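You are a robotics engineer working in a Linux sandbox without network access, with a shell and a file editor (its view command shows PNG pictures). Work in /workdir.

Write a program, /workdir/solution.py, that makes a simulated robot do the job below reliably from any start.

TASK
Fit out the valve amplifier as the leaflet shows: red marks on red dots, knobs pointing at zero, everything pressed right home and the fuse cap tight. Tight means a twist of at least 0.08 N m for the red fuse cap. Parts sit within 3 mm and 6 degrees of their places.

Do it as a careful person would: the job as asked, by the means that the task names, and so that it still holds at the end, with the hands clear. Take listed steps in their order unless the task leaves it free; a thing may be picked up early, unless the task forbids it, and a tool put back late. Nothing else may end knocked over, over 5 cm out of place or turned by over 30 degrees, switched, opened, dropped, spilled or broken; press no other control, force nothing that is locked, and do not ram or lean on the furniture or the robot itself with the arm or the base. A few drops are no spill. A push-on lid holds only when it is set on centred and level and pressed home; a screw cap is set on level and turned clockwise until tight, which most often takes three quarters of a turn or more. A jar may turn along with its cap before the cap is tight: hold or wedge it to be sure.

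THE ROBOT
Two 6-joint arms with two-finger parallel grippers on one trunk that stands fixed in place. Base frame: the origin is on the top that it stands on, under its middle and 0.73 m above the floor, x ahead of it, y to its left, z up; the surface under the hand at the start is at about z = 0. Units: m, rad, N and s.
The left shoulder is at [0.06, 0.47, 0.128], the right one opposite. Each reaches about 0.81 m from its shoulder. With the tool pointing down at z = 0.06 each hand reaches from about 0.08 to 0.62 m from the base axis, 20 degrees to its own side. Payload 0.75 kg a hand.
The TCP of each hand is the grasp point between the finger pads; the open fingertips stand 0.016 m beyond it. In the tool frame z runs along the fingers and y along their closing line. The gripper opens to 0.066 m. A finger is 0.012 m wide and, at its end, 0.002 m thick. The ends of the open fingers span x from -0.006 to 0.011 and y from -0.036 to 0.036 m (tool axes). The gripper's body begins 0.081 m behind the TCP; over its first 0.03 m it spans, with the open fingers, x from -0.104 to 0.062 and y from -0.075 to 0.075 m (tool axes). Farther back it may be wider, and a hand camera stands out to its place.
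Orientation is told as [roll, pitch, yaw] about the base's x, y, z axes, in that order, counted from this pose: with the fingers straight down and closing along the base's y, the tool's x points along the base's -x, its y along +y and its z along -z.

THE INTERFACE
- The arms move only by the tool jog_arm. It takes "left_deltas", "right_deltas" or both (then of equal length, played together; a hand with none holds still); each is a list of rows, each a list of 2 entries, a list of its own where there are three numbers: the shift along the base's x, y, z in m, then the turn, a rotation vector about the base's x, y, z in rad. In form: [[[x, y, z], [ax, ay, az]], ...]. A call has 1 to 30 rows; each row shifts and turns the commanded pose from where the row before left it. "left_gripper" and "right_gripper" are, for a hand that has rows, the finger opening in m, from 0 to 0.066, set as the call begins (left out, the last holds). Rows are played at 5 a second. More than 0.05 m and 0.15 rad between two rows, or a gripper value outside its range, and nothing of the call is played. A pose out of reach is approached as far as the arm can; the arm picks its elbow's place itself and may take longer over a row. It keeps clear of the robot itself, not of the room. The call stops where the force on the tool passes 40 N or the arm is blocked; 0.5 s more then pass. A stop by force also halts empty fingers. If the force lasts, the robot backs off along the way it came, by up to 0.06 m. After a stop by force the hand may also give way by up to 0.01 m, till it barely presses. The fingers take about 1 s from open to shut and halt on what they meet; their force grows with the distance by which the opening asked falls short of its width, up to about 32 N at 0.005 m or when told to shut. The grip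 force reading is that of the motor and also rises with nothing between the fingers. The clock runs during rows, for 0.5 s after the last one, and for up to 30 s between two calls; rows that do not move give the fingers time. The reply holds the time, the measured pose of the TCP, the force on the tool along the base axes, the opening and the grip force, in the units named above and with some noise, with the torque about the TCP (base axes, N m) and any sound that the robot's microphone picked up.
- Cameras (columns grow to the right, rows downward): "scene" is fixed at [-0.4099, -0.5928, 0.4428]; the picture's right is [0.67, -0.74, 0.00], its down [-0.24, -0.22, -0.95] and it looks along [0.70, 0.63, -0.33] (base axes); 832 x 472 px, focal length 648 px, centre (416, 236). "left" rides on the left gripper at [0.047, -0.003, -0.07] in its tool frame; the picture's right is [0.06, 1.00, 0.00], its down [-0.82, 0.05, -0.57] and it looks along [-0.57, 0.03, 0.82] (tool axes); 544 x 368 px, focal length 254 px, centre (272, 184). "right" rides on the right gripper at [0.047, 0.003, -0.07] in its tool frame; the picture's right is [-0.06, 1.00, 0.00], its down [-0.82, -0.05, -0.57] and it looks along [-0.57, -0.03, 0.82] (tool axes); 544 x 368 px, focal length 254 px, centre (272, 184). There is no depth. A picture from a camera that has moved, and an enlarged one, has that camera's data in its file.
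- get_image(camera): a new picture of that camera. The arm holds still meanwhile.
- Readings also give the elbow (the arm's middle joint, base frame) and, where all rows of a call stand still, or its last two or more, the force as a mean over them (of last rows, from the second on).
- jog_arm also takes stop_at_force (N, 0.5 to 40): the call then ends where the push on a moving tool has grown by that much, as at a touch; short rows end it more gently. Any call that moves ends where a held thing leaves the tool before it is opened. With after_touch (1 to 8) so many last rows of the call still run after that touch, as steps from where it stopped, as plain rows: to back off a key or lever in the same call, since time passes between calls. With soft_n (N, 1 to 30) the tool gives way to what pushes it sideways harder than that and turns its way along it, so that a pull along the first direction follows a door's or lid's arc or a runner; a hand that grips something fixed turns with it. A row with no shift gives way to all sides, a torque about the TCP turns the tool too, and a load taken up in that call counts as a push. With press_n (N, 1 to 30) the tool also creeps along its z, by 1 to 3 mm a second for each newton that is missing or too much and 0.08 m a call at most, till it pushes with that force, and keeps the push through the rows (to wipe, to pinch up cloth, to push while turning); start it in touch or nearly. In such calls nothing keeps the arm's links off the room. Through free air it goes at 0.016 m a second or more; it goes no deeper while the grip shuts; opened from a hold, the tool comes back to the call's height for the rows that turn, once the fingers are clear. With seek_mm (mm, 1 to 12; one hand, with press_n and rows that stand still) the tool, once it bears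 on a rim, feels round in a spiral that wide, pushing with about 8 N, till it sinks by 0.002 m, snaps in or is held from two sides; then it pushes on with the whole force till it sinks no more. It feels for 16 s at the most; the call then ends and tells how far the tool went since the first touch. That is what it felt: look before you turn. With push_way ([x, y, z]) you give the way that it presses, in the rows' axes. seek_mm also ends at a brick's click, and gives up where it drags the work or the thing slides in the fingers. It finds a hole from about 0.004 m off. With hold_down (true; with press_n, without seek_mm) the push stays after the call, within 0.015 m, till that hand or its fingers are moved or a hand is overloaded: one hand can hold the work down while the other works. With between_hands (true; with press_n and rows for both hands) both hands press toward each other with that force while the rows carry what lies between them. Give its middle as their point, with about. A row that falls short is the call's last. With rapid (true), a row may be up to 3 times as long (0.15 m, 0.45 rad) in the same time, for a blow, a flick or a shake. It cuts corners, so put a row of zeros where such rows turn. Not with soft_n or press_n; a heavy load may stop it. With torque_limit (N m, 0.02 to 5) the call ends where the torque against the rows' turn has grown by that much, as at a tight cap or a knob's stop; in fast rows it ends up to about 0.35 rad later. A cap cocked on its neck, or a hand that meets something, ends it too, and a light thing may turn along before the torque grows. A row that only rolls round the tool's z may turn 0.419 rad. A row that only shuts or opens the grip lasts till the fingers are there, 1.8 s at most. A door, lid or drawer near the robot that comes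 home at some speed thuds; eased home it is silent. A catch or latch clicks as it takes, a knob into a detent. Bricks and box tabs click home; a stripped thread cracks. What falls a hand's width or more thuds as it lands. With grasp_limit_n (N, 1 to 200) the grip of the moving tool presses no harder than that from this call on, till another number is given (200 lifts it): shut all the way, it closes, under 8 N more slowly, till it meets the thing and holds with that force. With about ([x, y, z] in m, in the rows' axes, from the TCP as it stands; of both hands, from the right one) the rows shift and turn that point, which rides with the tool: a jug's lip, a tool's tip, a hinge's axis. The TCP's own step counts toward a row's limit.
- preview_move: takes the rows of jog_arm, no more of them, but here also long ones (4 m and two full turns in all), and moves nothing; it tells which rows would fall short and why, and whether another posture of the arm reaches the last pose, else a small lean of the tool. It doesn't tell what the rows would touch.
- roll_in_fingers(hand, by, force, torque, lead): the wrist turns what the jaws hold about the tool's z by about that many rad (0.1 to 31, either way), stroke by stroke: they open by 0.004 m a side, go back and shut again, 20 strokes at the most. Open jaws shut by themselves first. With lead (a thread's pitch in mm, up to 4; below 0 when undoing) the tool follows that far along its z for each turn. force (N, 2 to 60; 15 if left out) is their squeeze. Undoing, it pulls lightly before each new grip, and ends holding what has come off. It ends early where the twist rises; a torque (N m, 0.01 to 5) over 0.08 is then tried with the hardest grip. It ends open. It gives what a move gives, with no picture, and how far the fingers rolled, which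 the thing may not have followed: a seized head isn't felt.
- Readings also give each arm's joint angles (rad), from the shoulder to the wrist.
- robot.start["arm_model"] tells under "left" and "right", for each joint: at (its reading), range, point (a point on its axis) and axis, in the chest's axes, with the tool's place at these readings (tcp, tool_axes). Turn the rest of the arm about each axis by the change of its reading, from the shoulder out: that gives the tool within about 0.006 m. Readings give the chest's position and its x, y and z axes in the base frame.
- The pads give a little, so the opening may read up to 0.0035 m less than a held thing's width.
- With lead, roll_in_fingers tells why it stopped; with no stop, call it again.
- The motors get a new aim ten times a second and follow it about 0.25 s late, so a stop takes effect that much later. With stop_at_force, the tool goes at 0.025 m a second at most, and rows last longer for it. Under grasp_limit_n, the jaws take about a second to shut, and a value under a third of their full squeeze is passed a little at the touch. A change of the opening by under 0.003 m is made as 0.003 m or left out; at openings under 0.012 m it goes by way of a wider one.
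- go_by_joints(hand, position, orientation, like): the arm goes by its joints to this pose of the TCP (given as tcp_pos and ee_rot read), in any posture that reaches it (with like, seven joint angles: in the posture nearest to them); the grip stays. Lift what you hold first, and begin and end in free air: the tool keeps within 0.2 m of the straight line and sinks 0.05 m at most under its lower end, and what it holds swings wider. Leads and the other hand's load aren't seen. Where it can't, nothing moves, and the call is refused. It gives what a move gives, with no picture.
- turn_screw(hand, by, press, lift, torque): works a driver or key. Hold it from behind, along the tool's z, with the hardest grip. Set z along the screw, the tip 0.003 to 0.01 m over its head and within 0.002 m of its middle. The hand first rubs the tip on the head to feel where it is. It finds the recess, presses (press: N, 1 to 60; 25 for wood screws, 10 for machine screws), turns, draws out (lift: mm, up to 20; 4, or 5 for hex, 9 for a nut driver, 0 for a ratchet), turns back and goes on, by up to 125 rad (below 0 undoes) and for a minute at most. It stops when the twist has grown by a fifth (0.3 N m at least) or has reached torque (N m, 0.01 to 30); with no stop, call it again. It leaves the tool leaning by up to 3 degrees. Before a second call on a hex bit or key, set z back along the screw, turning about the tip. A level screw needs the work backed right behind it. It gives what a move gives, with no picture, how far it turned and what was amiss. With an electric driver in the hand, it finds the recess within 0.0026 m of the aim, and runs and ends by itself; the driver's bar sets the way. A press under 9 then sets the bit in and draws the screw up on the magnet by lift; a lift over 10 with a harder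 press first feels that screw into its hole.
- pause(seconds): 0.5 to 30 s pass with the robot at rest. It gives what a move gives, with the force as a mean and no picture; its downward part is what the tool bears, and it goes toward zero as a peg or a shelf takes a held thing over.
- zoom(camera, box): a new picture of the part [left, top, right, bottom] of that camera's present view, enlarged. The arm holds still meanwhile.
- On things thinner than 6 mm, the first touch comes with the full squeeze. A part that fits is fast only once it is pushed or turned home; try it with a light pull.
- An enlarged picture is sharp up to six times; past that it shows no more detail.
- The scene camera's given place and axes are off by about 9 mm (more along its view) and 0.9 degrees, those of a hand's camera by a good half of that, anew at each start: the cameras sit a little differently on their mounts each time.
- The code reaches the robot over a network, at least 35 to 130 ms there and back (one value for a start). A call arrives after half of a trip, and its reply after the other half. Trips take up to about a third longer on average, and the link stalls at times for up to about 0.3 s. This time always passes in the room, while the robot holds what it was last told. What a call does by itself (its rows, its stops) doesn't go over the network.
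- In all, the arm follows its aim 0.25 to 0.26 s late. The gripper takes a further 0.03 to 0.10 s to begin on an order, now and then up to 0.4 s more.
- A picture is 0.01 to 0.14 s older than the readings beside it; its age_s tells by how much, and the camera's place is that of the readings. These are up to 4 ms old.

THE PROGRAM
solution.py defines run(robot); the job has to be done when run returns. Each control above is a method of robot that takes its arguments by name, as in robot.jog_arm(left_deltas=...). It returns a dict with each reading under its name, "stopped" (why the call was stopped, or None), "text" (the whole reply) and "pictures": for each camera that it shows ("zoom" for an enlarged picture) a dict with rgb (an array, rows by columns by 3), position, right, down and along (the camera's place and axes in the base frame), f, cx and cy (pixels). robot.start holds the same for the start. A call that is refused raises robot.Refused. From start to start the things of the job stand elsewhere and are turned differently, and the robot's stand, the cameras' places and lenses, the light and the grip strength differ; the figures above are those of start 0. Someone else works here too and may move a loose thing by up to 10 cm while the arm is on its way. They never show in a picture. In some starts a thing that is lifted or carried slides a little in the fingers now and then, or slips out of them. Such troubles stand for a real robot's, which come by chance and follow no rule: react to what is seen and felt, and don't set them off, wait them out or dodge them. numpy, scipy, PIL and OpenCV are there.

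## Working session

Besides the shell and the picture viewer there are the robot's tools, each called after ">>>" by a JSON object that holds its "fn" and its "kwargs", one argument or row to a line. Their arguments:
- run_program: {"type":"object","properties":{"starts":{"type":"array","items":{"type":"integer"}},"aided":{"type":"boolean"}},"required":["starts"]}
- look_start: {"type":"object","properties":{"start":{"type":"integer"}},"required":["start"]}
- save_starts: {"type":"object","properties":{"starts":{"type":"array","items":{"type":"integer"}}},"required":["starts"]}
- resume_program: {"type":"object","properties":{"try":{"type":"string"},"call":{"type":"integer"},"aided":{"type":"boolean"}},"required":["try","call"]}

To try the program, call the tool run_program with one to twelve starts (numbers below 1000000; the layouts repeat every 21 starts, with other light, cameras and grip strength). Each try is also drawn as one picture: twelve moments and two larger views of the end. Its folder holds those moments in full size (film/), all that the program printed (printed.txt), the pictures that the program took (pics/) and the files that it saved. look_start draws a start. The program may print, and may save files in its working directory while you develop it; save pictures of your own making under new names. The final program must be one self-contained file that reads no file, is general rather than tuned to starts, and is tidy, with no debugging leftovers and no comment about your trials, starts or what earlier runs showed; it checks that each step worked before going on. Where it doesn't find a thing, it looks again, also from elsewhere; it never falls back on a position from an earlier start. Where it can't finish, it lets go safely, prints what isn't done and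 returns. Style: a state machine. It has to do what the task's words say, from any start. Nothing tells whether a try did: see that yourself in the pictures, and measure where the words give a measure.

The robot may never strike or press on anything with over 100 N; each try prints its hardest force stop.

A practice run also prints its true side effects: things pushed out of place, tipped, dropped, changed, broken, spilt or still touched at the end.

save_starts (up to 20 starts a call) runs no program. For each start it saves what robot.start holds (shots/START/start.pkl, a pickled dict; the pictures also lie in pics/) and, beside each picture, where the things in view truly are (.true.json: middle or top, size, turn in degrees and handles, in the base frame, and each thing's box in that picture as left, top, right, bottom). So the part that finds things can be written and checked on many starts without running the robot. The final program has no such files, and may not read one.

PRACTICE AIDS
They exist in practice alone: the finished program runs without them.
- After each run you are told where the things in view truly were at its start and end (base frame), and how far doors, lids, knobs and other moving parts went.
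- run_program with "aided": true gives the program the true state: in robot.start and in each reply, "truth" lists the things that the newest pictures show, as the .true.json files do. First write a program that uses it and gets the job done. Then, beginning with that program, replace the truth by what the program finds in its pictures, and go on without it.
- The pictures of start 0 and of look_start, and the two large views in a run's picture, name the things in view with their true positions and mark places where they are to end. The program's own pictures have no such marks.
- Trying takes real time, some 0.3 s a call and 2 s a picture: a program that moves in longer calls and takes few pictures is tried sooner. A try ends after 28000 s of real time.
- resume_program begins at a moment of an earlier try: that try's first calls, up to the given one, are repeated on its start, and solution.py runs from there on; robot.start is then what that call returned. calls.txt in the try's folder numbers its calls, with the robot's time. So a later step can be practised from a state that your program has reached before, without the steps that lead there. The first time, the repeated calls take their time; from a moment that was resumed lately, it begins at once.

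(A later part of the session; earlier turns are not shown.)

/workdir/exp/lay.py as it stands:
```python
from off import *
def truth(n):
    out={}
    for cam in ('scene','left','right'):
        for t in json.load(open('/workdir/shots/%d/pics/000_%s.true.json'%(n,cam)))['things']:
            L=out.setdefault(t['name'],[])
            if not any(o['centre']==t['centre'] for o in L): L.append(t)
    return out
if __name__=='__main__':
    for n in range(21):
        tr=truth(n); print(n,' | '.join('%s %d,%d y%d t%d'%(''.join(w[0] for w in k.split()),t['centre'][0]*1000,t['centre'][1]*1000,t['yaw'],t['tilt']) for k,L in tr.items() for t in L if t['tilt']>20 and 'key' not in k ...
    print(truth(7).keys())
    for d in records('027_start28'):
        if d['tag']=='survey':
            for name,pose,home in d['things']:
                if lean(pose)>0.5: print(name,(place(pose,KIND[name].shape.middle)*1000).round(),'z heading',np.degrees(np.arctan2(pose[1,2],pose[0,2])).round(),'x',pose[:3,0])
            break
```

```bash
cd /workdir && cat src/80_handling.py && cat exp/ps.py
```

```text
# ------------------------------------------------------------------------------------------------
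# Looking closely, taking and setting down
# ------------------------------------------------------------------------------------------------

def close_look(arm, thing, margin):
    """A picture enlarged round a thing."""
    return arm.look(moved(thing.pose, thing.kind.balls[:, :3]), margin)


def go_and_look(cell, thing, tilts, liking=None):
    """Looks at a thing from close by, with the nearer camera if it can; liking rates the directions to look from."""
    distance = max(0.2, 2.0 * length(np.ptp(thing.kind.shape.corners, axis=0)))
    points = moved(thing.pose, thing.kind.balls[:, :3])
    points = points[points[:, 2] > floor_under(thing)][::max(1, len(points) // 12)]
    nearer = cell.nearest(thing.middle)
    for arm, shares in ((nearer, (1, 1.3)), (nearer, (0.7, 1.7)), (cell.other(nearer), (0.7, 1, 1.3, 1.7))):
        joints, far, tilt, azimuth = vantages(arm, thing.middle, distance * np.array(shares), DEG * np.array(tilts))
        if len(joints):
            costs = 0.12 * travel(arm.joints, joints) + far - 2 * cell.sees(arm, joints, points, thing).mean(1)
            costs += tilt if liking is None else -liking(-pointing(azimuth, tilt, 0)[:, :3, 2])
            cell.park(cell.other(arm))
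            with suppress(NoWay):
                cell.go_to_best(arm, joints, costs)
                return close_look(arm, thing, 0.03)
    raise Setback(f"no camera can get at the {thing.kind.name}")


def locate(cell, thing):
    """Finds the thing's pose from close by, and tells it from its look-alike; returns the view."""
    tilts = (5, 20, 35, 50) if floor_under(thing) < 0 else (25, 35) if thing.kind is FUSE else (45, 55)
    view = go_and_look(cell, thing, tilts)
    radius = min(0.012 + thing.kind.size / 6, 0.028)
    if thing.kind is FUSE:
        fit = fit_in_block(view, thing) if floor_under(thing) > 0 else find_near([view], FUSE, thing.middle, radius, FUSE.stances[1:])
    else:
        fit = find_near([view], thing.kind, thing.middle, radius)
    for other in cell.loose(LOOK_ALIKES.get(thing.kind))[:1]:
        rival = find_near([view], other.kind, thing.middle, radius)
        trace("rival", score=rival.score)
        if rival.score > max(fit.score + 0.03, GOOD_FIT):
            thing.kind, other.kind, fit = other.kind, thing.kind, rival
    trace("locate", view=view, thing=thing, fit=fit)
    if fit.score < GOOD_FIT:
        raise cell.refute(thing)
    thing.pose = fit.pose
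    return view


def find_mark(cell, thing, view):
    """Finds how a part is turned about its axis, from as many sides as it takes.

    If the mark does not show, it is taken to be on the side that was seen least.
    """
    shape, turns = thing.kind.shape, circle(36)
    facing = place(thing.pose @ turn("z", turns), [0, -1, 0]) - place(thing.pose)
    unseen = np.ones(len(facing))
    for attempt in range(4):
        if attempt:
            view = go_and_look(cell, thing, (20, 35, 50, 60),
                               lambda ways: 4 * (ways @ facing.T > 0.45) @ unseen / unseen.sum())
        body = fit_resting([view], thing, WIDE_REACHES[:3], 4 * MM)
        turned = Thing(thing.kind, best_turn([view], shape, body.pose, floor_under(thing)))
        fit = fit_resting([view], turned, (2 * MM, 1.2 * MM), marks=True)
        trace("mark", view=view, thing=thing, fit=fit)
        thing.turn_known = mark_shown(view, fit, shape)
        if thing.turn_known:
            thing.pose = fit.pose
            return
        unseen *= 1 - 0.9 * np.clip(2 * facing @ unit(place(view.pose) - thing.middle), 0, 1)
    thing.pose = thing.pose @ turn("z", turns[unseen.argmax()])


def way_in(tool):
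    """Tool poses on the way from the stand-off to the given one."""
    return tool @ shift(-UP * np.linspace(STAND_OFF, 0, 5)[:, None])


def last_look(arm, thing):
    """The pose of a thing as the hand that is about to take it sees it."""
    view = close_look(arm, thing, 0.012)
    in_fuse_block = thing.kind is FUSE and floor_under(thing) > 0
    fit = fit_in_block(view, thing) if in_fuse_block else fit_resting([view], thing, WIDE_REACHES[:3], 4 * MM)
    trace("last look", view=view, thing=thing, fit=fit)
    if fit.score < GOOD_FIT:
        raise Setback(f"the {thing.kind.name} does not show before the fingers")
    return fit.pose


def take(cell, arm, thing, grip):
    """Takes hold of a thing at rest, after a last look from just before it, and lifts it."""
    cell.park(cell.other(arm))
    for _ in range(3):
        stand_off = way_in(thing.pose @ grip.pose)[:1]
        cell.go(arm, arm.reach(stand_off)[0], cell.free_gap(arm, thing, stand_off, grip.gap, WIDE_OPEN))
        expected, thing.pose = thing.pose, last_look(arm, thing)
        if length(place(thing.pose) - place(expected)) < 6 * MM:
            break
    target = thing.pose @ grip.pose
    onward, gap = target[:3, 2], cell.free_gap(arm, thing, way_in(target), grip.gap, grip.width + 0.024)
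    arm.set_gap(gap)
    arm.line(shift(-onward * 0.03) @ target)
    arm.settle(shift(-onward * 0.03) @ target, onward, tolerance=(gap - grip.width) / 6, tries=2)
    arm.line(target, 0.15)
    arm.settle(target, onward, tolerance=1.2 * MM, tries=2)
    arm.set_gap(0.0)
    trace("closed", arm=arm, thing=thing, grip=grip, target=target, gap=gap)
    if not grip.width - 6 * MM < arm.opening < grip.width + 3 * MM:
        arm.set_gap(gap)
        raise Setback(f"the fingers did not close on the {thing.kind.name}")
    arm.held, arm.grip = thing, replace(grip, pose=inverse(thing.pose) @ arm.tool)
    arm.back_off(UP)
    update_hold(arm)


def update_hold(arm):
    """Finds with the hand's own camera how the part sits in the fingers; returns whether it has stayed."""
    thing = arm.carried()
    if arm.has_lost_hold():
        raise Setback(f"the {thing.kind.name} slipped out of the fingers")
    view = close_look(arm, thing, 0.01)
    fit = fit_held([view], thing, arm.grip, (2.5 * MM, 1.5 * MM, MM), slack=0.1)
    slid = fit_held([view], thing, arm.grip, WIDE_REACHES)
    trace("slid", score=slid.score, kept=fit.score)
    if slid.score > fit.score + 0.08:
        fit = slid
    if fit.score < PLAIN_FIT:
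        wide = arm.look()
        swung = search_held(wide, thing, arm.grip)
        stayed = fit_held([wide], Thing(thing.kind, fit.pose), arm.grip, (1.5 * MM, MM), slack=0.1)
        trace("swung", view=wide, thing=thing, fit=swung, stayed=stayed.score)
        if swung.score > stayed.score + 0.12:
            fit = swung
    trace("held", view=view, thing=thing, fit=fit, arm=arm)
    if fit.score < GOOD_FIT:
        return True
    arm.grip.pose = inverse(fit.pose) @ arm.tool
    corners = thing.kind.shape.corners
    return length(moved(fit.pose, corners) - moved(thing.pose, corners)).max() < 8 * MM


def check_hold(arm):
    if not update_hold(arm):
        raise Slid(f"the {arm.held.kind.name} has slid in the fingers")


def let_go(cell, arm):
    """Opens the fingers and draws them back."""
    thing, arm.held = arm.carried(), None
    arm.set_gap(cell.free_gap(arm, thing, arm.tool[None], arm.grip.gap, arm.grip.width + 0.02))
    arm.back_off(-arm.tool[:3, 2])


def correct_for_block(cell, arm, rest):
    """The rest in the valve block as the hand that holds a part over it sees it."""
    block, = cell.loose(VALVE_BLOCK)
    view = close_look(arm, block, 0.01).without([body for thing in cell.things if thing.kind in PLUG_INS for body in thing.bodies])
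    fit = fit_resting([view], block, WIDE_REACHES[:3], 4 * MM)
    trace("block", view=view, thing=block, fit=fit)
    if fit.amount.sum() < 0.12:
        return rest
    if fit.score < GOOD_FIT:
        raise Missing(VALVE_BLOCK)
    change, block.pose = flattened(fit.pose) @ inverse(flattened(block.pose)), fit.pose
    return change @ rest


def set_down(cell, arm, rest):
    """Sets the held part down in a resting pose; one that stops on the rim of a block's hole feels for it."""
    thing, spare = arm.held, 5 * MM
    in_block = thing.kind in PLUG_INS and upright(rest) and np.isclose(rest[2, 3], BLOCK_TOP)
    rest = rest @ shift(-PINS_MIDDLE * in_block)
    cell.park(cell.other(arm))
    cell.go(arm, arm.reach(shift(UP * STAND_OFF) @ rest @ arm.grip.pose))
    check_hold(arm)
    if in_block:
        rest = correct_for_block(cell, arm, rest)
    feet = moved(inverse(arm.grip.pose), thing.kind.tips if upright(rest) else [thing.kind.shape.middle])
    above = shift(UP * (in_block * thing.kind.depth + spare)) @ rest @ arm.grip.pose
    arm.line(above, 0.15)
    arm.settle(above, -UP, feet)
    trace("above rest", arm=arm, thing=thing, rest=rest)

    def lower():
        distance = arm.carried().pose[2, 3] - rest[2, 3] + spare
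        return arm.push(-UP, distance, feet.mean(0), lambda _: 4.0) - spare

    height = lower()
    if in_block and height > spare:
        arm.seek(-UP, 5)
        height = lower()
    if height > spare or in_block and height < 0.7 * MM - spare:
        arm.back_off(UP)
        raise Missing(VALVE_BLOCK) if in_block else Setback(f"the {thing.kind.name} met something on its way down")
    let_go(cell, arm)
    thing.pose = shift(np.append(place(thing.pose)[:2] - place(rest)[:2], 0)) @ rest
"""planner study: ps.py first last [seed]  - true places, random headings; moved=1 also shifts things by up to 10 cm"""
from lay import *
import core; core.trace=lambda *a,**k:None
from h2 import NAMES
core.trace=lambda *a,**k:None
def make_cell(n,rng,moved_=False):
    cell=Cell(FakeRobot(pickle.load(open('/workdir/shots/%d/start.pkl'%n,'rb')))); cell.clutter=[box([0.05,-0.56,0],[0.6,-0.40,0.03])][:0]
    tr={}
    for m in (n,n+21):
        if m<40:
            for k,L in truth(m).items():
                for t in L:
                    if not any(length(np.subtract(o['centre'],t['centre']))<0.02 for o in tr.get(k,[])): tr.setdefault(k,[]).append(t)
    c=tr['amplifier chassis'][0]; cell.set_chassis(on_table(*c['centre'][:2],c['yaw']*DEG))
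    real=pickle.load(open('/workdir/exp/layouts.pkl','rb')).get(n) if not moved_ else None
    if real:
        cell.set_chassis(real['chassis']); cell.things=[Thing(KIND[k],p) for k,p,h in real['things']]
        have={t.kind for t in cell.things}; tr={k:L for k,L in tr.items() if k in NAMES and NAMES[k] not in have}
    items=[(NAMES[k],t) for k,L in tr.items() if k in NAMES for t in L]
    items.sort(key=lambda e:(bool(e[0].holds),e[1]['tilt']>45,e[0] is not GUARD))
    for kind,t in items:
        lying=t['tilt']>45 and kind is not LEAFLET; st=kind.stances[int(lying)]
        for tries in range(300):
            xy=np.array(t['centre'][:2])
            if moved_ and kind.holds and st.floor<0 and tries<250: a=rng.uniform(0,6.28); xy=xy+rng.uniform(0.02,0.1)*np.array([np.cos(a),np.sin(a)])
            yaw=t['yaw']*DEG
            if lying and kind is not GUARD: yaw=rng.uniform(0,6.28)
            pose=on_table(*xy,yaw)@st.pose
            if lying and kind is not GUARD: pose=pose@turn('z',rng.uniform(0,6.28))
            th=Thing(kind,pose)
            if not kind.holds or st.floor>0 or (kind is GUARD and not moved_) or clearance(*placed_balls(pose[None],kind.balls),cell.furniture())[0]>0.004: break
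        cell.things.append(th)
    return cell
def play(cell,steps=STEPS):
    out=[]
    for step in steps:
        L=cell.loose(step.kind)
        if not L: out.append('?'); continue
        th=min(L,key=lambda t:lean(t.pose)); s=''
        for leg in range(5):
            plan=Plan(cell,th,step)
            try: arm,grip=plan.choose_grip()
            except Setback as e: s+='NOGRIP(%s %s)'%(th.kind.name,(th.middle*1000).round()); break
            slant=np.degrees(np.arcsin(abs((th.pose@grip.pose)[2,1]))); s+=arm.name[0]+('/' if slant>12 else '')+('R' if grip.width<0.003 else '')
            arm.held,arm.grip=th,grip; home=plan.choose_home(arm)
            if home is not None:
                arm.held=None; s+='(%.0f|%.0f)'%(np.degrees(np.arccos(-grip.pose[2,2])),fitting_costs(cell,arm,th,step,[grip]).min())
                if th.kind is CAP: th.pose=cell.chassis@step.home; s+='S%s'%[len(longest_stroke(cell,a,th)) for a in cell.arms]
                break
            try: rest=plan.choose_rest(arm)
            except Setback as e: rest=None
            arm.held=None
            if rest is None: s+='NOREST'; break
            s+='' if upright(rest) else '_'; th.pose=rest
        else: s+='LOOP'
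        th.home=step.home; cell.set_chassis(cell.chassis); out.append(s)
    return out
if __name__=='__main__':
    seed=int(sys.argv[3]) if len(sys.argv)>3 else 0
    for n in range(int(sys.argv[1]),int(sys.argv[2])):
        t=time.time(); cell=make_cell(n,np.random.default_rng(n+100*seed),seed>=10); print(n,' '.join(play(cell)),'%.0fs %dMB'%(time.time()-t,__import__('resource').getrusage(0).ru_maxrss/1024),flush=True)
```

```bash
cd /workdir && cat src/84_inserting.py src/86_screwing.py
```

```text
# ------------------------------------------------------------------------------------------------
# Fitting a part to the chassis. One hand holds it, and both cameras see it with the chassis.
# ------------------------------------------------------------------------------------------------

HOVER = 4 * MM
# How far an arm's readings may be off, and a view that is placed by the chassis's marks.
ARM_ERROR, VIEW_ERROR = 2 * MM, 0.4 * MM
RIM_FORCE, LIGHT_PULL = 12.0, 10.0
# A part is past the rim when no more than this share of its way is left.
PAST_RIM = 0.75
# Where to aim each time that a part has stopped on the rim: a valve is turned, the rest step aside.
TWISTS = turn("z", DEG * np.array([0, 0, 4, -4, 8, -8]))
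SIDESTEPS = shift(1.4 * MM * np.array([[0, 0, 0], [0, 0, 0], [1, 0, 0], [-1, 0, 0], [0, 1, 0], [0, -1, 0]]))


class Insertion:
    """The chassis has one pose that suits the holding arm, with what is left of its errors, and one as it is watched."""

    def __init__(self, cell, arm, home):
        self.cell, self.arm, self.home = cell, arm, home
        self.watcher, self.thing, self.kind = cell.other(arm), arm.held, arm.held.kind
        self.chassis = self.watched = cell.chassis
        self.nudges = TWISTS if self.kind in PLUG_INS else SIDESTEPS
        self.snaps = cell.link.snaps
        self.tries = self.looks = self.seatings = self.presses = 0
        self.easy_twists = []

    @property
    def snapped(self):
        return self.cell.link.snaps > self.snaps

    @property
    def down(self):
        return -self.chassis[:3, 2]

    @property
    def floor(self):
        """The height below which the part is hidden in the chassis."""
        return place(self.chassis @ self.home)[2] + (self.kind.depth if self.kind is FUSE else -MM)

    @property
    def feet(self):
        """The part's lowest points in the tool's frame."""
        return moved(inverse(self.arm.grip.pose), self.kind.tips)

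    @property
    def reckoned(self):
        """The held part's pose in the frame of its home, by the arm's readings."""
        return inverse(self.chassis @ self.home) @ self.arm.carried().pose

    @property
    def height(self):
        return self.reckoned[2, 3]

    @property
    def at_its_place(self):
        """Whether the part is still held, and so low over its place that it may have caught there."""
        return (self.arm.held is self.thing and self.height < self.kind.depth + HOVER
                and length(place(self.reckoned)[:2]) < 0.015)

    def tool_at(self, height):
        return self.chassis @ shift(UP * height) @ self.home @ self.nudges[self.tries] @ self.arm.grip.pose

    def miss(self, pose):
        """How far aside the tips are, for a pose in the frame of the home."""
        return length((moved(pose, self.kind.tips) - self.kind.tips)[:, :2]).max()

    # Looking

    def watch(self):
        """Brings the other camera to where it sees the part's place, clear of the holding hand's way.

        It looks from another side than the holding hand's camera does.
        """
        cell, arm = self.cell, self.arm
        tools = np.array([self.tool_at(self.kind.depth), self.tool_at(0), self.tool_at(0) @ shift(-UP * STAND_OFF)])
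        stops = [arm_solids(arm, joints) for joints in (*arm.solve(tools, -0.2), arm.joints) if np.isfinite(joints[0])]
        home = self.chassis @ self.home
        points = moved(home, self.kind.balls[:, :3] * [1, 1, 0] + UP * (self.kind.depth + HOVER))
        points = np.unique(points.round(3), axis=0)
        joints, far, tilt, azimuth = vantages(self.watcher, place(home, UP * 0.02), [0.2, 0.25, 0.31, 0.38, 0.45],
                                              DEG * np.array([35, 45, 55, 65]), circle(24), circle(8))
        part = cell.sees(self.watcher, joints, points, self.thing, stops[0]).mean(1)
        marks = cell.sees(self.watcher, joints, moved(self.chassis, SPOT_PLACES[::2] + UP * 2 * MM), more=stops[0]).mean(1)
        front = np.cos(azimuth - heading(home) - np.pi / 2) * (self.kind in PLUG_INS)
        sight = unit(place(home) - place(tools[0], CAMERA_ON_TOOL))
        alike = np.maximum(pointing(azimuth, tilt, 0)[:, :3, 2] @ sight - 0.65, 0)
        costs = 3 * far + 1.5 * np.abs(tilt - 55 * DEG) + 5 * alike - 3 * part - 1.5 * marks - 0.3 * front
        cell.go_to_best(self.watcher, joints, costs + 0.05 * travel(self.watcher.joints, joints), sum(stops, []))

    def picture(self, arm):
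        """A view of the part and its place, and the same with all parts left out."""
        near = SPOT_PLACES[np.argsort(length(SPOT_PLACES - place(self.home)))[:26]]
        points = np.vstack([moved(self.chassis, [*near, place(self.home)]), moved(self.thing.pose, self.kind.balls[:, :3])])
        view = arm.look(points, 0.008)
        if arm is self.watcher:
            fingers = finger_corners(self.arm.tool, self.arm.opening)
            ranges = [length(corners[:4].mean(0) - place(view.pose)) for corners in fingers]
            view.blot([corners for corners, far in zip(fingers, ranges) if far < min(ranges) + 0.7 * self.arm.opening])
        return view, view.without([body for thing in {self.thing, *self.cell.fitted} for body in thing.bodies])

    def chassis_in(self, view, expected):
        """The chassis as a view shows it, or None."""
        chassis, seen = track_chassis(view, expected, CALIBRATED, (5 * MM, 3 * MM, 2 * MM, MM))
        trace("marks", count=len(seen))
        marked = len(seen) >= 7
        if self.kind in (FUSE, CAP):
            holder = (chassis if marked else expected) @ shift([*FUSE_HOLDER, PLATE])
            fit = find_holder(view, holder, 3 * MM if marked else 8 * MM)
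            trace("holder", view=view, fit=fit, thing=Thing(Kind("holder", HOLDER_SHAPE, [], [], ()), holder))
            if fit.score >= (FAIR_FIT if marked else PLAIN_FIT):
                return fit.pose @ shift([*-FUSE_HOLDER, -PLATE])
        return chassis if marked else None

    def look(self):
        """Finds the chassis anew.

        Returns the holding hand's view; the other's, if that shows the chassis, placed to suit the
        holding arm; and by how much that may be misplaced.
        """
        (own, own_bare), (side, side_bare) = self.picture(self.arm), self.picture(self.watcher)
        chassis, watched = self.chassis_in(own_bare, self.chassis), self.chassis_in(side_bare, self.watched)
        if chassis is None and watched is None:
            raise Setback("the chassis is not where it was")
        self.cell.set_chassis(watched if chassis is None else chassis)
        play = np.zeros((3, 3))
        if chassis is None:
            chassis = watched @ inverse(self.watched) @ self.chassis
            across = np.eye(3) - along(place(self.thing.pose) - place(side.pose))
            change, sight = glimpse_chassis(own_bare, chassis)
            trace("glimpse", shift=sight is not None and (change / MM).round(1))
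            chassis = shift(change) @ chassis
            play = ARM_ERROR * across if sight is None else ARM_ERROR * along(sight) + VIEW_ERROR * across
        self.chassis = chassis
        if watched is None:
            return own, [], play
        self.watched = watched
        return own, [side.taken_from(chassis @ inverse(watched) @ side.pose)], play

    def measure(self, widely=False):
        """Finds the held part and the chassis anew; returns the part's pose in the frame of its home."""
        if self.arm.has_lost_hold():
            raise Setback(f"the {self.kind.name} slipped out of the fingers")
        self.arm.carried()
        own, sides, play = self.look()
        # The holding arm creeps between the pictures.
        sides = [view.taken_from(own.tool @ inverse(self.arm.tool) @ view.pose) for view in sides]
        self.thing.pose = own.tool @ inverse(self.arm.grip.pose)
        fit = fit_held([own, *sides], self.thing, self.arm.grip, WIDE_REACHES[not widely:], floor=self.floor, play=play,
                       starts=likely_errors(self.kind)[:None if widely else 1])
        trace("measure", views=[own, *(view.taken_from(shift(fit.drift) @ view.pose) for view in sides)], thing=self.thing, fit=fit, error=inverse(shift(fit.drift) @ self.chassis @ self.home) @ fit.pose, arm=self.arm, chassis=shift(fit.drift) @ self.chassis)
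        if fit.score < 0.8 * GOOD_FIT:
            raise Setback(f"the {self.kind.name} does not show where the fingers should hold it")
        self.arm.grip.pose, self.chassis = inverse(fit.pose) @ own.tool, shift(fit.drift) @ self.chassis
        return self.reckoned

    def inspect(self):
        """The pose of the released part in the frame of its home, or None if it does not show there."""
        own, sides, play = self.look()
        home, views = self.chassis @ self.home, sides if play.any() else [own, *sides]
        aside = 1.5 * MM if len(views) > 1 else 0.4 * MM
        doubt = [aside, aside, 5 * MM, 0.02, 0.02, 0.1 if self.kind.shape.marks else 0.005]
        fit = best_fit(fit_outlines(views, self.kind.shape.pieces, home, home, doubt, (3 * MM, 1.5 * MM, MM), self.floor,
                                    shift(UP * height) @ home) for height in np.arange(0, self.kind.depth, 4 * MM))
        trace("inspect", views=views, thing=self.thing, fit=fit, error=inverse(home) @ fit.pose, chassis=self.chassis)
        return inverse(home) @ fit.pose if fit.score >= 0.8 * GOOD_FIT else None

    # Moving

    def arrive(self):
        """Brings the part high over its place, then down to where it is seen well."""
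        cell, arm = self.cell, self.arm
        cell.park(self.watcher)
        low = self.kind.depth + self.kind.headroom
        hovers = np.array([self.tool_at(height) for height in np.linspace(low, max(low, 0.11), 9)])
        joints = arm.solve(hovers, 0.02)
        steady = np.cumprod(np.abs(np.diff(joints, axis=0)).max(1) < 0.25).sum()
        cell.go(arm, arm.reach(hovers[steady]))
        check_hold(arm)
        self.watch()
        self.look()
        arm.line(self.tool_at(low), 0.2)
        self.measure(widely=True)
        arm.line(self.tool_at(low - 5 * MM), 0.15)

    def align(self):
        """Brings the part's tips just over its place."""
        height = self.kind.depth + HOVER
        for attempt in range(4):
            self.arm.line(self.tool_at(height), 0.12)
            self.arm.settle(self.tool_at(height), self.down, self.feet)
            error = inverse(self.nudges[self.tries]) @ self.measure(widely=attempt == 0)
            if self.miss(error) < MM and lean(error) < 1.5 * DEG and abs(heading(error)) < 1.5 * DEG:
                return
        if self.miss(error) > 2.2 * MM or lean(error) > 4 * DEG:
            raise Setback(f"the {self.kind.name} does not come to rest over its place")

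    def push(self):
        """Pushes the part down, gently as long as it may be on the rim; returns whether it is past the rim."""
        def past_rim(left):
            return left + self.kind.stop < PAST_RIM * self.kind.depth

        return past_rim(self.arm.push(self.down, self.height - self.kind.stop, self.feet.mean(0),
                                      lambda left: min(self.kind.push, np.inf if past_rim(left) else RIM_FORCE)))

    def press(self):
        """Pushes the part in, feeling for the way if it stops on the rim; returns whether it went in."""
        if not self.push() and not self.snapped and self.kind is not FUSE:
            sunk = self.arm.seek(self.down, 3)
            if sunk > (1 - PAST_RIM) * self.kind.depth and not self.snapped:
                self.push()
        deep = self.kind.depth + 2 * MM if self.kind is CAP else PAST_RIM * self.kind.depth
        if self.snapped or self.height > deep:
            return self.snapped
        if self.kind in (FUSE, CAP):
            # The fingers hide what the holder does not, so the look can only tell that the chassis has stayed.
            self.look()
        else:
            self.measure(widely=True)
        return self.height < deep and self.miss(self.reckoned) < 3.5 * MM and lean(self.reckoned) < 10 * DEG

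    def draw_out(self):
        """Draws the part up with a light pull; returns False if it holds fast."""
        way_out = max(self.kind.depth - self.height, 0) + HOVER
        if self.arm.push(-self.down, way_out, self.feet.mean(0), lambda _: LIGHT_PULL) > HOVER / 2:
            return False
        self.arm.back_off(-self.down, 2 * HOVER)
        return True

    def try_anew(self):
        self.tries = (self.tries + 1) % len(self.nudges)
        if self.tries == 0:
            raise Setback(f"the {self.kind.name} does not go into its place")
        check_hold(self.arm)
        self.measure(widely=True)

    def press_home(self, height):
        """Presses with the fingertips on the top of the released part, which stands that high."""
        cell, home, presses = self.cell, self.chassis @ self.home, presses_for(self.kind)
        costs = np.array([hold_costs(cell, arm, self.thing, home[None], presses, 0.02, 35 * DEG)[0] + (arm is self.watcher)
                          + 0.3 * travel(arm.joints, np.nan_to_num(arm.solve(home @ [press.pose for press in presses])))
                          for arm in cell.arms])
        if not np.isfinite(costs.min()):
            raise Setback(f"no hand can press on the {self.kind.name}")
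        which, index = np.unravel_index(cell.varied(costs).argmin(), costs.shape)
        arm, press = cell.arms[which], presses[index]
        cell.park(cell.other(arm))
        cell.go(arm, arm.reach(shift(UP * (height + 0.02)) @ home @ press.pose), press.gap)
        above = shift(UP * (height + HOVER)) @ home @ press.pose
        arm.line(above, 0.12)
        arm.settle(above, self.down, FINGERTIP)
        arm.push(self.down, height + HOVER + 5 * MM, FINGERTIP.mean(0), lambda _: MOST_FORCE)
        arm.back_off(UP)
        arm.set_gap(WIDE_OPEN)
        self.presses += 1
# ------------------------------------------------------------------------------------------------
# Screwing the fuse cap tight: strokes of the wrist round it
# ------------------------------------------------------------------------------------------------

TIGHT_TWIST = 0.08
MOST_TURN = 8 * np.pi
CAP_GAP, CAP_ON_RIM, OVER_CAP = 0.032, 4.3 * MM, 0.04
TWIST_ROW, TWIST_ROWS, SINK_PER_ROW = 0.12, 3, 0.1 * MM


def longest_stroke(cell, arm, cap):
    """The joints for a long clockwise stroke round the cap, with the fingers leaning as little as can be."""
    hold, best = CAP.holds[0], []
    for tilt in DEG * np.array([0, 6, -6, 12, -12, 18, -18, 25, -25]):
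        tools = (cap.pose @ shift(UP * (hold.height + 2) * MM) @ pointing(np.arange(4 * np.pi, 0, -TWIST_ROW), tilt, 0)
                 @ shift(-UP * hold.back * MM))
        joints, over = arm.solve(tools, 0.025), arm.solve(shift(UP * OVER_CAP) @ tools)
        free = (arm_clearance(arm, np.nan_to_num(joints), cell.furniture(cap), CAP_GAP) > MM) & np.isfinite(joints + over)[:, 0]
        joined = free[1:] & free[:-1] & (np.abs(np.diff(joints, axis=0)).max(1) < 2 * TWIST_ROW)
        best = max([best, *np.split(joints, np.flatnonzero(~joined) + 1)], key=len)
        if len(best) * TWIST_ROW > 1.8:
            break
    return best


def come_to_cap(cell, cap, height):
    """Puts the fingers round the cap, which stands that high over its home; returns the arm and its stroke."""
    arm = max(cell.arms, key=lambda arm: len(longest_stroke(cell, arm, cap)))
    cell.park(cell.other(arm))
    for looked in (False, True):
        path = longest_stroke(cell, arm, cap)
        if len(path) <= 2 * TWIST_ROWS:
            raise Setback("no hand can get at the fuse cap")
        if not looked:
            cell.go(arm, arm.reach(shift(UP * OVER_CAP) @ tool_pose(arm.side, path[0])), CAP_GAP + 0.012)
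            cap.pose = shift(-UP * height) @ last_look(arm, Thing(CAP, shift(UP * height) @ cap.pose))
    arm.line(tool_pose(arm.side, path[0]), 0.15)
    return arm, path


def grip_cap(arm, tool):
    arm.settle(tool, -UP)
    arm.set_gap(0.0)
    if abs(arm.opening - CAP.holds[0].width * MM) > 4 * MM:
        raise Setback("the fuse cap is not between the fingers")


def seat_cap(cell, cap, height):
    """Takes the cap that has stopped on the holder's rim, and feels with it for the way down."""
    arm, path = come_to_cap(cell, cap, height)
    grip_cap(arm, shift(UP * (height - 3 * MM)) @ tool_pose(arm.side, path[0]))
    arm.seek(-UP, 5)
    arm.set_gap(CAP_GAP)
    arm.back_off(UP)


def read_twist(arm):
    """The twist against a clockwise turn, the wrist's friction included; the mean of some readings."""
    twists = [-arm.reading("moment") @ arm.tool[:3, 2]]
    for _ in range(2):
        arm.link.call("pause", seconds=0.5)
        twists.append(-arm.reading("moment") @ arm.tool[:3, 2])
    return np.mean(twists)


def stroke(arm, path, easy):
    """Turns the gripped cap along the joint path; returns the rows played, and whether it came tight.

    easy collects the twists of the free turning. The stroke also ends where the hand is pushed aside.
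    """
    leads, planned = arm.leads_for(path), place(tool_pose(arm.side, path))
    planned += place(arm.tool) - planned[0]
    aims = shift(-np.outer(np.arange(len(path)), UP * SINK_PER_ROW)) @ arm.aim_for(path, leads)
    for played in range(TWIST_ROWS, len(path), TWIST_ROWS):
        reply = arm.jog(arm.rows_through(aims[played - TWIST_ROWS:played + 1]))
        twist, miss = read_twist(arm), place(arm.tool) - planned[played]
        tight = len(easy) > 1 and twist > np.median(easy) + TIGHT_TWIST
        trace("twist", roll=played * TWIST_ROW, twist=twist, aside=length(miss[:2]) / MM, sunk=-miss[2] / MM, resists=tight)
        if tight or reply["stopped"] or length(miss[:2]) > 4 * MM:
            break
        easy.append(twist)
    arm.lead = leads[played]
    arm.jog([[(UP * max(played * SINK_PER_ROW + miss[2], 0)).tolist(), STILL_ROW[1]]])
    return played, tight


def screw_tight(cell, cap, height, easy):
    """Screws on the cap that stands on its holder, till it is tight at once under a new grip as well."""
    arm, path = come_to_cap(cell, cap, height)
    was_tight, total = False, 0
    while total * TWIST_ROW < MOST_TURN:
        grip_cap(arm, tool_pose(arm.side, path[0]))
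        played, tight = stroke(arm, path, easy)
        arm.set_gap(CAP_GAP)
        if was_tight and tight and played <= 2 * TWIST_ROWS:
            return arm.back_off(UP)
        arm.follow(path[played::-1])
        was_tight, total = tight, total + played
    raise Setback("the fuse cap does not come tight")
```

```bash
cd /workdir/exp && sed -i 's/rest=plan.choose_rest(arm)$/rest=plan.choose_rest(arm,False)/' ps.py && (timeout 560 python3 ps.py 0 11 > /tmp/ps_a.txt 2>&1 & timeout 560 python3 ps.py 11 21 > /tmp/ps_b.txt 2>&1; wait); cat /tmp/ps_a.txt /tmp/ps_b.txt | cut -c1-250
```

```text
0 ll(15|1) ll(15|0) l(15|0) ll(8|1) r(30|1) r(0|1)S[4, 50] ll(7|2) ll(7|1) r(38|1) 21s 220MB
1 l(45|1) ll(15|0) l(15|0) ll(15|2) l(30|1) r(0|1)S[15, 50] l(22|1) l(15|1) rl(23|0) 14s 220MB
2 l/(45|1) l_ll(15|0) ll(15|0) NOGRIP(capacitor [126. 342.  17.]) ? r(0|1)S[11, 50] l(22|2) l(15|1) r(45|1) 28s 374MB
3 ll(15|0) ll(15|0) l(15|0) ll(22|5) ? r(0|1)S[9, 50] ll(0|1) l(15|1) rl(23|0) 28s 374MB
4 l(15|0) ll(15|0) ll(15|0) NOGRIP(capacitor [ 34. 187.  17.]) r(30|1) r(0|1)S[11, 50] l(30|1) l(0|1) rl(23|0) 12s 374MB
5 l(15|0) l(15|0) l(15|0) ll(8|1) ? r(0|1)S[16, 50] ll(0|1) l(7|1) rR_l(22|1) 28s 374MB
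6 l(15|0) ll(15|0) l(15|0) ll_r(45|3) l(30|1) r(0|1)S[9, 50] l(0|1) r(15|1) rR_l(38|1) 35s 374MB
7 l(15|0) ll(15|0) ll(15|0) l_ll(15|2) r(30|1) r(15|1)S[10, 50] l(7|1) r(22|1) rl(23|0) 25s 374MB
8 ll(15|0) ll(15|0) l/l(15|0) l/l(22|5) r(30|1) r(0|1)S[10, 50] l(0|1) r(22|1) rl(23|0) 36s 374MB
9 l(15|0) l/l(15|0) l(15|0) ll(15|2) r(30|1) r(0|1)S[12, 50] l(7|1) r(7|1) rl(15|0) 25s 374MB
10 l(15|0) l(15|0) l(15|0) l/_ll(15|1) l(30|1) r(0|1)S[14, 50] l(30|1) l(7|1) rl(15|0) 23s 374MB
11 l(30|1) l_ll(23|1) l/l(15|1) lr_r(30|5) r(30|1) r(15|1)S[15, 19] l(23|1) l(7|1) r(68|3) 49s 366MB
12 l(15|0) l(15|0) ll(15|0) ll(22|5) r(30|1) r(0|1)S[10, 50] l(0|1) r(15|1) rR_l(22|1) 25s 366MB
13 ll(15|0) l/l(15|0) l(15|0) l_ll(15|1) r(30|1) r(0|1)S[12, 50] r(22|2) l(7|1) rR_l(38|2) 36s 366MB
14 l(15|1) l/(68|3) l/(52|6) ll(15|1) r(30|1) r(0|1)S[5, 50] ll(15|2) l(15|1) r(60|2) 24s 366MB
15 l(52|2) l(60|4) l(52|3) ll_r(30|5) r(30|1) r(7|1)S[1, 50] r(30|2) r(22|1) r(75|3) 41s 366MB
16 l_l(45|1) ll(15|0) l(15|0) ll(15|2) ? r(0|1)S[13, 50] ll(0|1) l(15|1) rl(15|0) 27s 373MB
17 l(15|0) ll(15|0) ll(15|0) ll(22|5) r(30|1) r(0|1)S[11, 50] l(15|1) l(15|1) rl(23|0) 24s 373MB
18 l(15|1) ll(15|0) ll(15|0) l/l(15|1) ? r(38|2)S[50, 1] l(30|2) l(0|1) rr(7|0) 28s 373MB
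19 l(15|0) l/l(15|0) ll(15|0) l_ll(8|1) ? r(7|1)S[15, 50] ll(0|1) r(7|1) rl(23|0) 30s 373MB
20 l(15|0) l(60|2) l(52|2) ll(8|1) l(23|1) r(15|2)S[50, 5] l(7|1) ll(0|1) r(67|3) 20s 373MB
```

```bash
cd /workdir && cat src/00_head.py src/30_arm.py | sed -n 1,400p
```

```text
"""Fits out the valve amplifier: valves, capacitor, fuse, fuse cap, knobs and guard.

Units are m, rad, N and s unless a name or a comment says otherwise. A pose is a 4 x 4 matrix.
"""
import copy
import itertools
from contextlib import suppress
from dataclasses import dataclass, field, replace
from enum import Enum, auto
from functools import cache, cached_property, partial

import cv2
import numpy as np
from scipy.optimize import least_squares, linear_sum_assignment
from scipy.spatial import ConvexHull
from scipy.spatial.transform import Rotation

MM = 0.001
DEG = np.pi / 180
UP = np.array([0.0, 0.0, 1.0])


class Setback(Exception):
    """A step did not work; the message says how that showed."""


class NoWay(Setback):
    """An arm has not moved, since there is no free way to its goal."""


class Slid(Setback):
    """A part is still held, but in another way than was planned for."""


class Missing(Setback):
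    """It is not known where a thing is."""

    def __init__(self, kind):
        super().__init__(f"the {kind.name} has to be looked for")
# ------------------------------------------------------------------------------------------------
# One arm with its gripper and camera. The joints are soft and stick, so every move leads the
# motors' aim by the sag and the friction, and exact moves are corrected on the readings.
# ------------------------------------------------------------------------------------------------

WIDE_OPEN = 0.066
STAND_OFF = 0.06
STICKING = np.array([4.0, 9.0, 7.5, 3.0, 3.5, 5.0]) * 1e-3
COMPLIANCE = np.array([6.5, 5.0, 5.0, 8.0, 10.0, 60.0]) * 1e-3
SAG_PER_LEVER = np.array([[0, 25, 0, 0, 0, 0], [0, 32, 37, 0, 0, 0], [0, 0, 0, 88, 60, 0]]) * 1e-3
ROW_SHIFT, ROW_TURN, ROWS_PER_CALL = 0.046, 0.138, 30
IDLE_FORCE, MOST_FORCE = 4.0, 34.0
STILL_ROW = [[0.0, 0.0, 0.0], [0.0, 0.0, 0.0]]


def camera_pose(picture):
    left, _, right = np.linalg.svd(np.array([picture[key] for key in ("right", "down", "along")]).T)
    pose = shift(picture["position"])
    pose[:3, :3] = left @ right
    return pose


class Link:
    """The robot's controls, with the newest readings and the count of parts heard to snap home."""

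    def __init__(self, robot):
        self.robot = robot
        self.readings = robot.start
        self.snaps = 0

    def call(self, control, **arguments):
        try:
            reply = getattr(self.robot, control)(**arguments)
        except self.robot.Refused as refusal:
            raise Setback(f"{control} was refused: {refusal}") from refusal
        if "left_tcp_pos" in reply:
            self.readings = reply
        self.snaps += ("snap" in str(reply.get("heard"))) - ("pop" in str(reply.get("heard")))
        return reply


class Arm:
    def __init__(self, link, name):
        self.link, self.name, self.side = link, name, SIDES[name]
        self.offsets = np.zeros(6)
        self.lead = np.zeros(6)
        self.gap = WIDE_OPEN
        self.held = self.grip = None
        self.refused = []
        picture = link.robot.start["pictures"][name]
        self.mount = self.given_mount = inverse(self.read_pose()) @ camera_pose(picture)
        self.size = np.array(picture["rgb"].shape[1::-1])
        self.focal = picture["f"]

    # Readings

    def reading(self, key):
        return np.array(self.link.readings[f"{self.name}_{key}"], float)

    def read_pose(self):
        pose = shift(self.reading("tcp_pos"))
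        pose[:3, :3] = Rotation.from_euler("xyz", self.reading("ee_rot")).as_matrix()
        return pose @ turn("y", np.pi)

    def read_joints(self):
        """The motors' angles; the tool's pose gives them with more digits than their own reading."""
        rough = self.reading("joint angles")[[0, 1, 3, 4, 5, 6]] * [-self.side, 1, 1, -self.side, 1, -self.side]
        fine = solve_joints(self.side, self.read_pose(), 1 if rough[4] >= 0 else -1)
        return fine if np.all(np.abs(fine - rough) < 0.01) else rough

    @property
    def joints(self):
        return self.read_joints() + self.offsets

    @property
    def tool(self):
        return tool_pose(self.side, self.joints)

    @property
    def opening(self):
        return float(self.reading("opening"))

    # What it holds

    def carried(self):
        """The held thing, with its pose brought up to date."""
        self.held.pose = self.tool @ inverse(self.grip.pose)
        return self.held

    @property
    def load(self):
        """The held thing as balls in the tool's frame, with some room for it to swing."""
        if self.held is None:
            return None
        centres, radii = placed_balls(inverse(self.grip.pose), self.held.kind.balls)
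        return np.column_stack([centres, radii + 0.1 * length(centres)])

    def has_lost_hold(self):
        """Whether the held thing has left the fingers; with a very thin one their opening does not tell."""
        return bool(self.held) and (self.grip.lost or 4 * MM < self.grip.width and self.opening < max(self.grip.width - 0.012, 1.2 * MM))

    # Reach

    def solve(self, tools, margin=0.0):
        """The joints for tool pose(s), NaN where out of reach or within the margin of a limit."""
        joints = solve_joints(self.side, tools)
        return np.where(self.leeway(joints)[..., None] >= margin, joints, np.nan)

    def leeway(self, joints):
        """How far the joints are from their limits and from postures that the robot has refused."""
        motors = joints - self.offsets
        return np.min([np.minimum(motors - JOINT_LOW, JOINT_HIGH - motors).min(-1),
                       *(length(joints - posture) - 0.15 for posture in self.refused)], 0)

    def within_range(self, joints):
        return np.clip(joints, JOINT_LOW + self.offsets + 0.1, JOINT_HIGH + self.offsets - 0.1)

    # Motion

    def sag(self, joints):
        frames = link_poses(self.side, joints)
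        masses = place(frames[2]), place(frames[3]), place(frames[5], UP * HAND / 2)
        return -sum(per_lever * jacobian(self.side, joints, point)[..., 2, :]
                    for per_lever, point in zip(SAG_PER_LEVER, masses))

    def aim_for(self, joints, lead):
        return tool_pose(self.side, joints - self.offsets - self.sag(joints) + lead)

    def leads_for(self, path):
        """By how much the aim has to lead the joints along a path, against their friction."""
        leads = [self.lead]
        for step in np.diff(path, axis=0):
            leads.append(np.clip(leads[-1] + 4 * step, -STICKING, STICKING))
        return np.array(leads)

    def plan_rows(self, path, pace):
        """Rows that run through the joint path, easing in and out, and the aim's lead at their end."""
        path = np.vstack([self.joints, path])
        steps = np.maximum(1, np.ceil(np.abs(np.diff(path, axis=0)).max(1) / 0.02)).astype(int)
        dense = np.vstack([np.linspace(a, b, n, endpoint=False) for a, b, n in zip(path, path[1:], steps)]
                          + [path[-1]])
        leads = self.leads_for(dense)
        aims = self.aim_for(dense, leads)
        effort = np.maximum(length(np.diff(place(aims), axis=0)) / ROW_SHIFT,
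                            length(rotation_vector(aims[1:] @ inverse(aims[:-1]))) / ROW_TURN)
        effort = np.maximum(effort, np.abs(np.diff(dense, axis=0)).max(1) / 0.25)
        progress = np.concatenate([[0], np.cumsum(effort + 1e-9)])
        speeds = np.ones(int(progress[-1] / pace + 2.0))
        speeds[[0, -1]] = 0.5
        marks = np.concatenate([[0], np.cumsum(speeds)]) * progress[-1] / speeds.sum()
        table = np.hstack([dense, leads])
        samples = np.array([np.interp(marks, progress, column) for column in table.T]).T
        return self.rows_through(self.aim_for(samples[:, :6], samples[:, 6:])), leads[-1]

    @staticmethod
    def rows_through(aims):
        shifts = np.diff(place(aims), axis=0)
        turns = rotation_vector(aims[1:] @ inverse(aims[:-1]))
        return [[a.tolist(), b.tolist()] for a, b in zip(shifts, turns)]

    def jog(self, rows, gap=None, **options):
        if gap is not None:
            self.gap = float(np.clip(gap, 0, WIDE_OPEN))
            options[f"{self.name}_gripper"] = self.gap
        reply = self.link.call("jog_arm", **{f"{self.name}_deltas": rows}, **options)
        if self.held and "left the tool" in str(reply["stopped"]):
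            self.grip.lost = True
        return reply

    def can_follow(self, path):
        """Whether the robot's own check lets the whole path through."""
        rows, _ = self.plan_rows(path, 1.0)
        merged = []
        for chunk in np.array_split(np.array(rows), min(len(rows), ROWS_PER_CALL)):
            swing = np.eye(4)
            for vector in chunk[:, 1]:
                swing = motion([0, 0, 0, *vector]) @ swing
            merged.append([chunk[:, 0].sum(0).tolist(), rotation_vector(swing).tolist()])
        reply = self.link.call("preview_move", **{f"{self.name}_deltas": merged})
        return "fall short" not in reply["text"]

    def play(self, rows, gap=None):
        """Plays rows in free air; a stop or a row that falls short is a setback."""
        for first in range(0, len(rows), ROWS_PER_CALL):
            reply = self.jog(rows[first:first + ROWS_PER_CALL], gap)
            if reply["stopped"] or "out of reach" in reply["text"]:
                self.lead = np.zeros(6)
                raise Setback(f"the {self.name} arm was held up: {reply['stopped'] or 'out of reach'}")

    def follow(self, path, pace=1.0, gap=None):
        rows, self.lead = self.plan_rows(path, pace)
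        self.play(rows, gap)

    def reach(self, tools):
        """The joints for tool pose(s) that have to be in reach."""
        joints = self.solve(tools, margin=-0.012)
        if not np.isfinite(joints).all():
            raise Setback(f"the {self.name} arm cannot reach that far")
        return joints

    def line(self, tool, pace=0.25, gap=None):
        """Takes the tool along a straight line."""
        self.follow(self.reach(between(self.tool, tool, 8)[1:]), pace, gap)

    def back_off(self, way, distance=STAND_OFF):
        """Takes the tool that way, as far as is in reach."""
        joints = self.solve(shift(np.linspace(0, distance, 9)[1:, None] * way) @ self.tool, margin=-0.012)
        path = list(itertools.takewhile(lambda posture: np.isfinite(posture[0]), joints))
        if path:
            self.follow(path, 0.2)

    def rates(self, joints, way):
        """How fast the joints turn (rad/m) while the tool goes that way."""
        return np.linalg.solve(jacobian(self.side, joints, place(tool_pose(self.side, joints))), [*way, 0, 0, 0])

    def lead_along(self, joints, way):
        """The lead that keeps the joints going while the tool goes that way."""
        return STICKING * np.clip(self.rates(joints, way) / 0.3, -1, 1)

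    def settle(self, target, onward, points=((0, 0, 0),), tolerance=0.7 * MM, tries=4):
        """Brings points of the tool's frame to where the target pose puts them.

        Each try backs off a little and comes in again the way that the tool is to go on, so the
        joints stick alike each time and the error that was read can be taken off.
        """
        goal = self.reach(target)
        sweep = np.outer([-2, -2, -0.8, 0.1, 0.7, 1, 1], np.where(self.rates(goal, onward) < 0, -STICKING, STICKING))
        for _ in range(tries):
            misses = moved(self.tool, points) - moved(target, points)
            if length(misses - 0.6 * np.outer(misses @ onward, onward)).max() < tolerance:
                break
            start, aims = self.aim_for(self.joints, self.lead), self.aim_for(goal, sweep)
            self.lead = sweep[-1]
            self.play(self.rows_through(np.concatenate([between(start, aims[0], 3)[:-1], aims])))

    def push(self, way, distance, point, limit):
        """Takes the tool straight along the way; the point, in its frame, is where it may meet something.

        Where it is held up, the aim is led by as much as the soft joints give under a force along
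        the way alone, till something snaps home or the force has grown by limit(distance left).
        Returns the distance left.
        """
        target, left = shift(way * distance) @ self.tool, distance
        aim, force, felt, snaps = self.aim_for(self.joints, self.lead), 0.0, [], self.link.snaps
        while left > 0.6 * MM:
            pose = shift(-way * max(left - 2.5 * MM, 0)) @ target
            goal = self.reach(pose)
            torques = jacobian(self.side, goal, place(pose, point))[:3].T @ way * force
            aim, last = self.aim_for(goal, self.lead_along(goal, way) + COMPLIANCE * torques), aim
            reply = self.jog(self.rows_through(between(last, aim, 3)))
            left, before = (place(target, point) - place(self.tool, point)) @ way, left
            felt.append(-self.reading("wrist_force") @ way)
            trace("push", arm=self, force=force, left=left, miss=numbers(inverse(shift(place(target, point))) @ self.tool @ inverse(target) @ shift(place(target, point))), reply=reply)
            if reply["stopped"]:
                self.lead = np.zeros(6)
                return left
            if before - left < MM:
                most = min(min(*felt[:2], IDLE_FORCE) + limit(left), MOST_FORCE)
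                if self.link.snaps > snaps or felt[-1] > most or force > limit(left) + 6:
                    break
                force += 2.5
            elif before - left > 4 * MM:
                force = max(force - 2.5, 0.0)
        self.lead = solve_joints(self.side, aim) - self.read_joints() + self.sag(self.joints)
        self.relax(way)
        return left

    def relax(self, way):
        """Takes the force off after a push."""
        lead = self.lead_along(self.joints, way) / 2
        self.jog(self.rows_through(between(self.aim_for(self.joints, self.lead), self.aim_for(self.joints, lead), 4)))
        self.lead = lead

    def seek(self, way, reach_mm):
        """Feels round, pushing along the way, till what the hand holds sinks into its hole; returns how far it sank."""
        trace("seek", arm=self, before=True)
        before = place(self.tool)
        self.jog([STILL_ROW] * 3, press_n=10, seek_mm=reach_mm, push_way=way.tolist())
        trace("seek", arm=self, before=False)
        self.lead = np.zeros(6)
        return (place(self.tool) - before) @ way

    def set_gap(self, gap, **options):
        return self.jog([STILL_ROW] * 4, gap, **options)

    # Camera

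    def look(self, points=None, margin=0.0):
        """A picture, enlarged round the points if there are any."""
        if points is None:
            return View(self.link.call("get_image", camera=self.name)["pictures"][self.name], self)
        local = moved(inverse(self.tool @ self.mount), points)
        depth = np.maximum(local[:, 2:], 0.02)
        pixels = self.size / 2 + self.focal * local[:, :2] / depth
        room = self.focal * margin / depth
        low = np.clip((pixels - room).min(0), 0, self.size)
        high = np.clip((pixels + room).max(0), 0, self.size)
        share = np.clip(((high - low) / self.size).max(), 1 / 5, 1)
        if share > 0.9:
            return self.look()
        half = self.size * share / 2
        middle = np.clip((low + high) / 2, half, self.size - half)
        box = np.round([*(middle - half), *(middle + half)]).astype(int).tolist()
        return View(self.link.call("zoom", camera=self.name, box=box)["pictures"]["zoom"], self)
```

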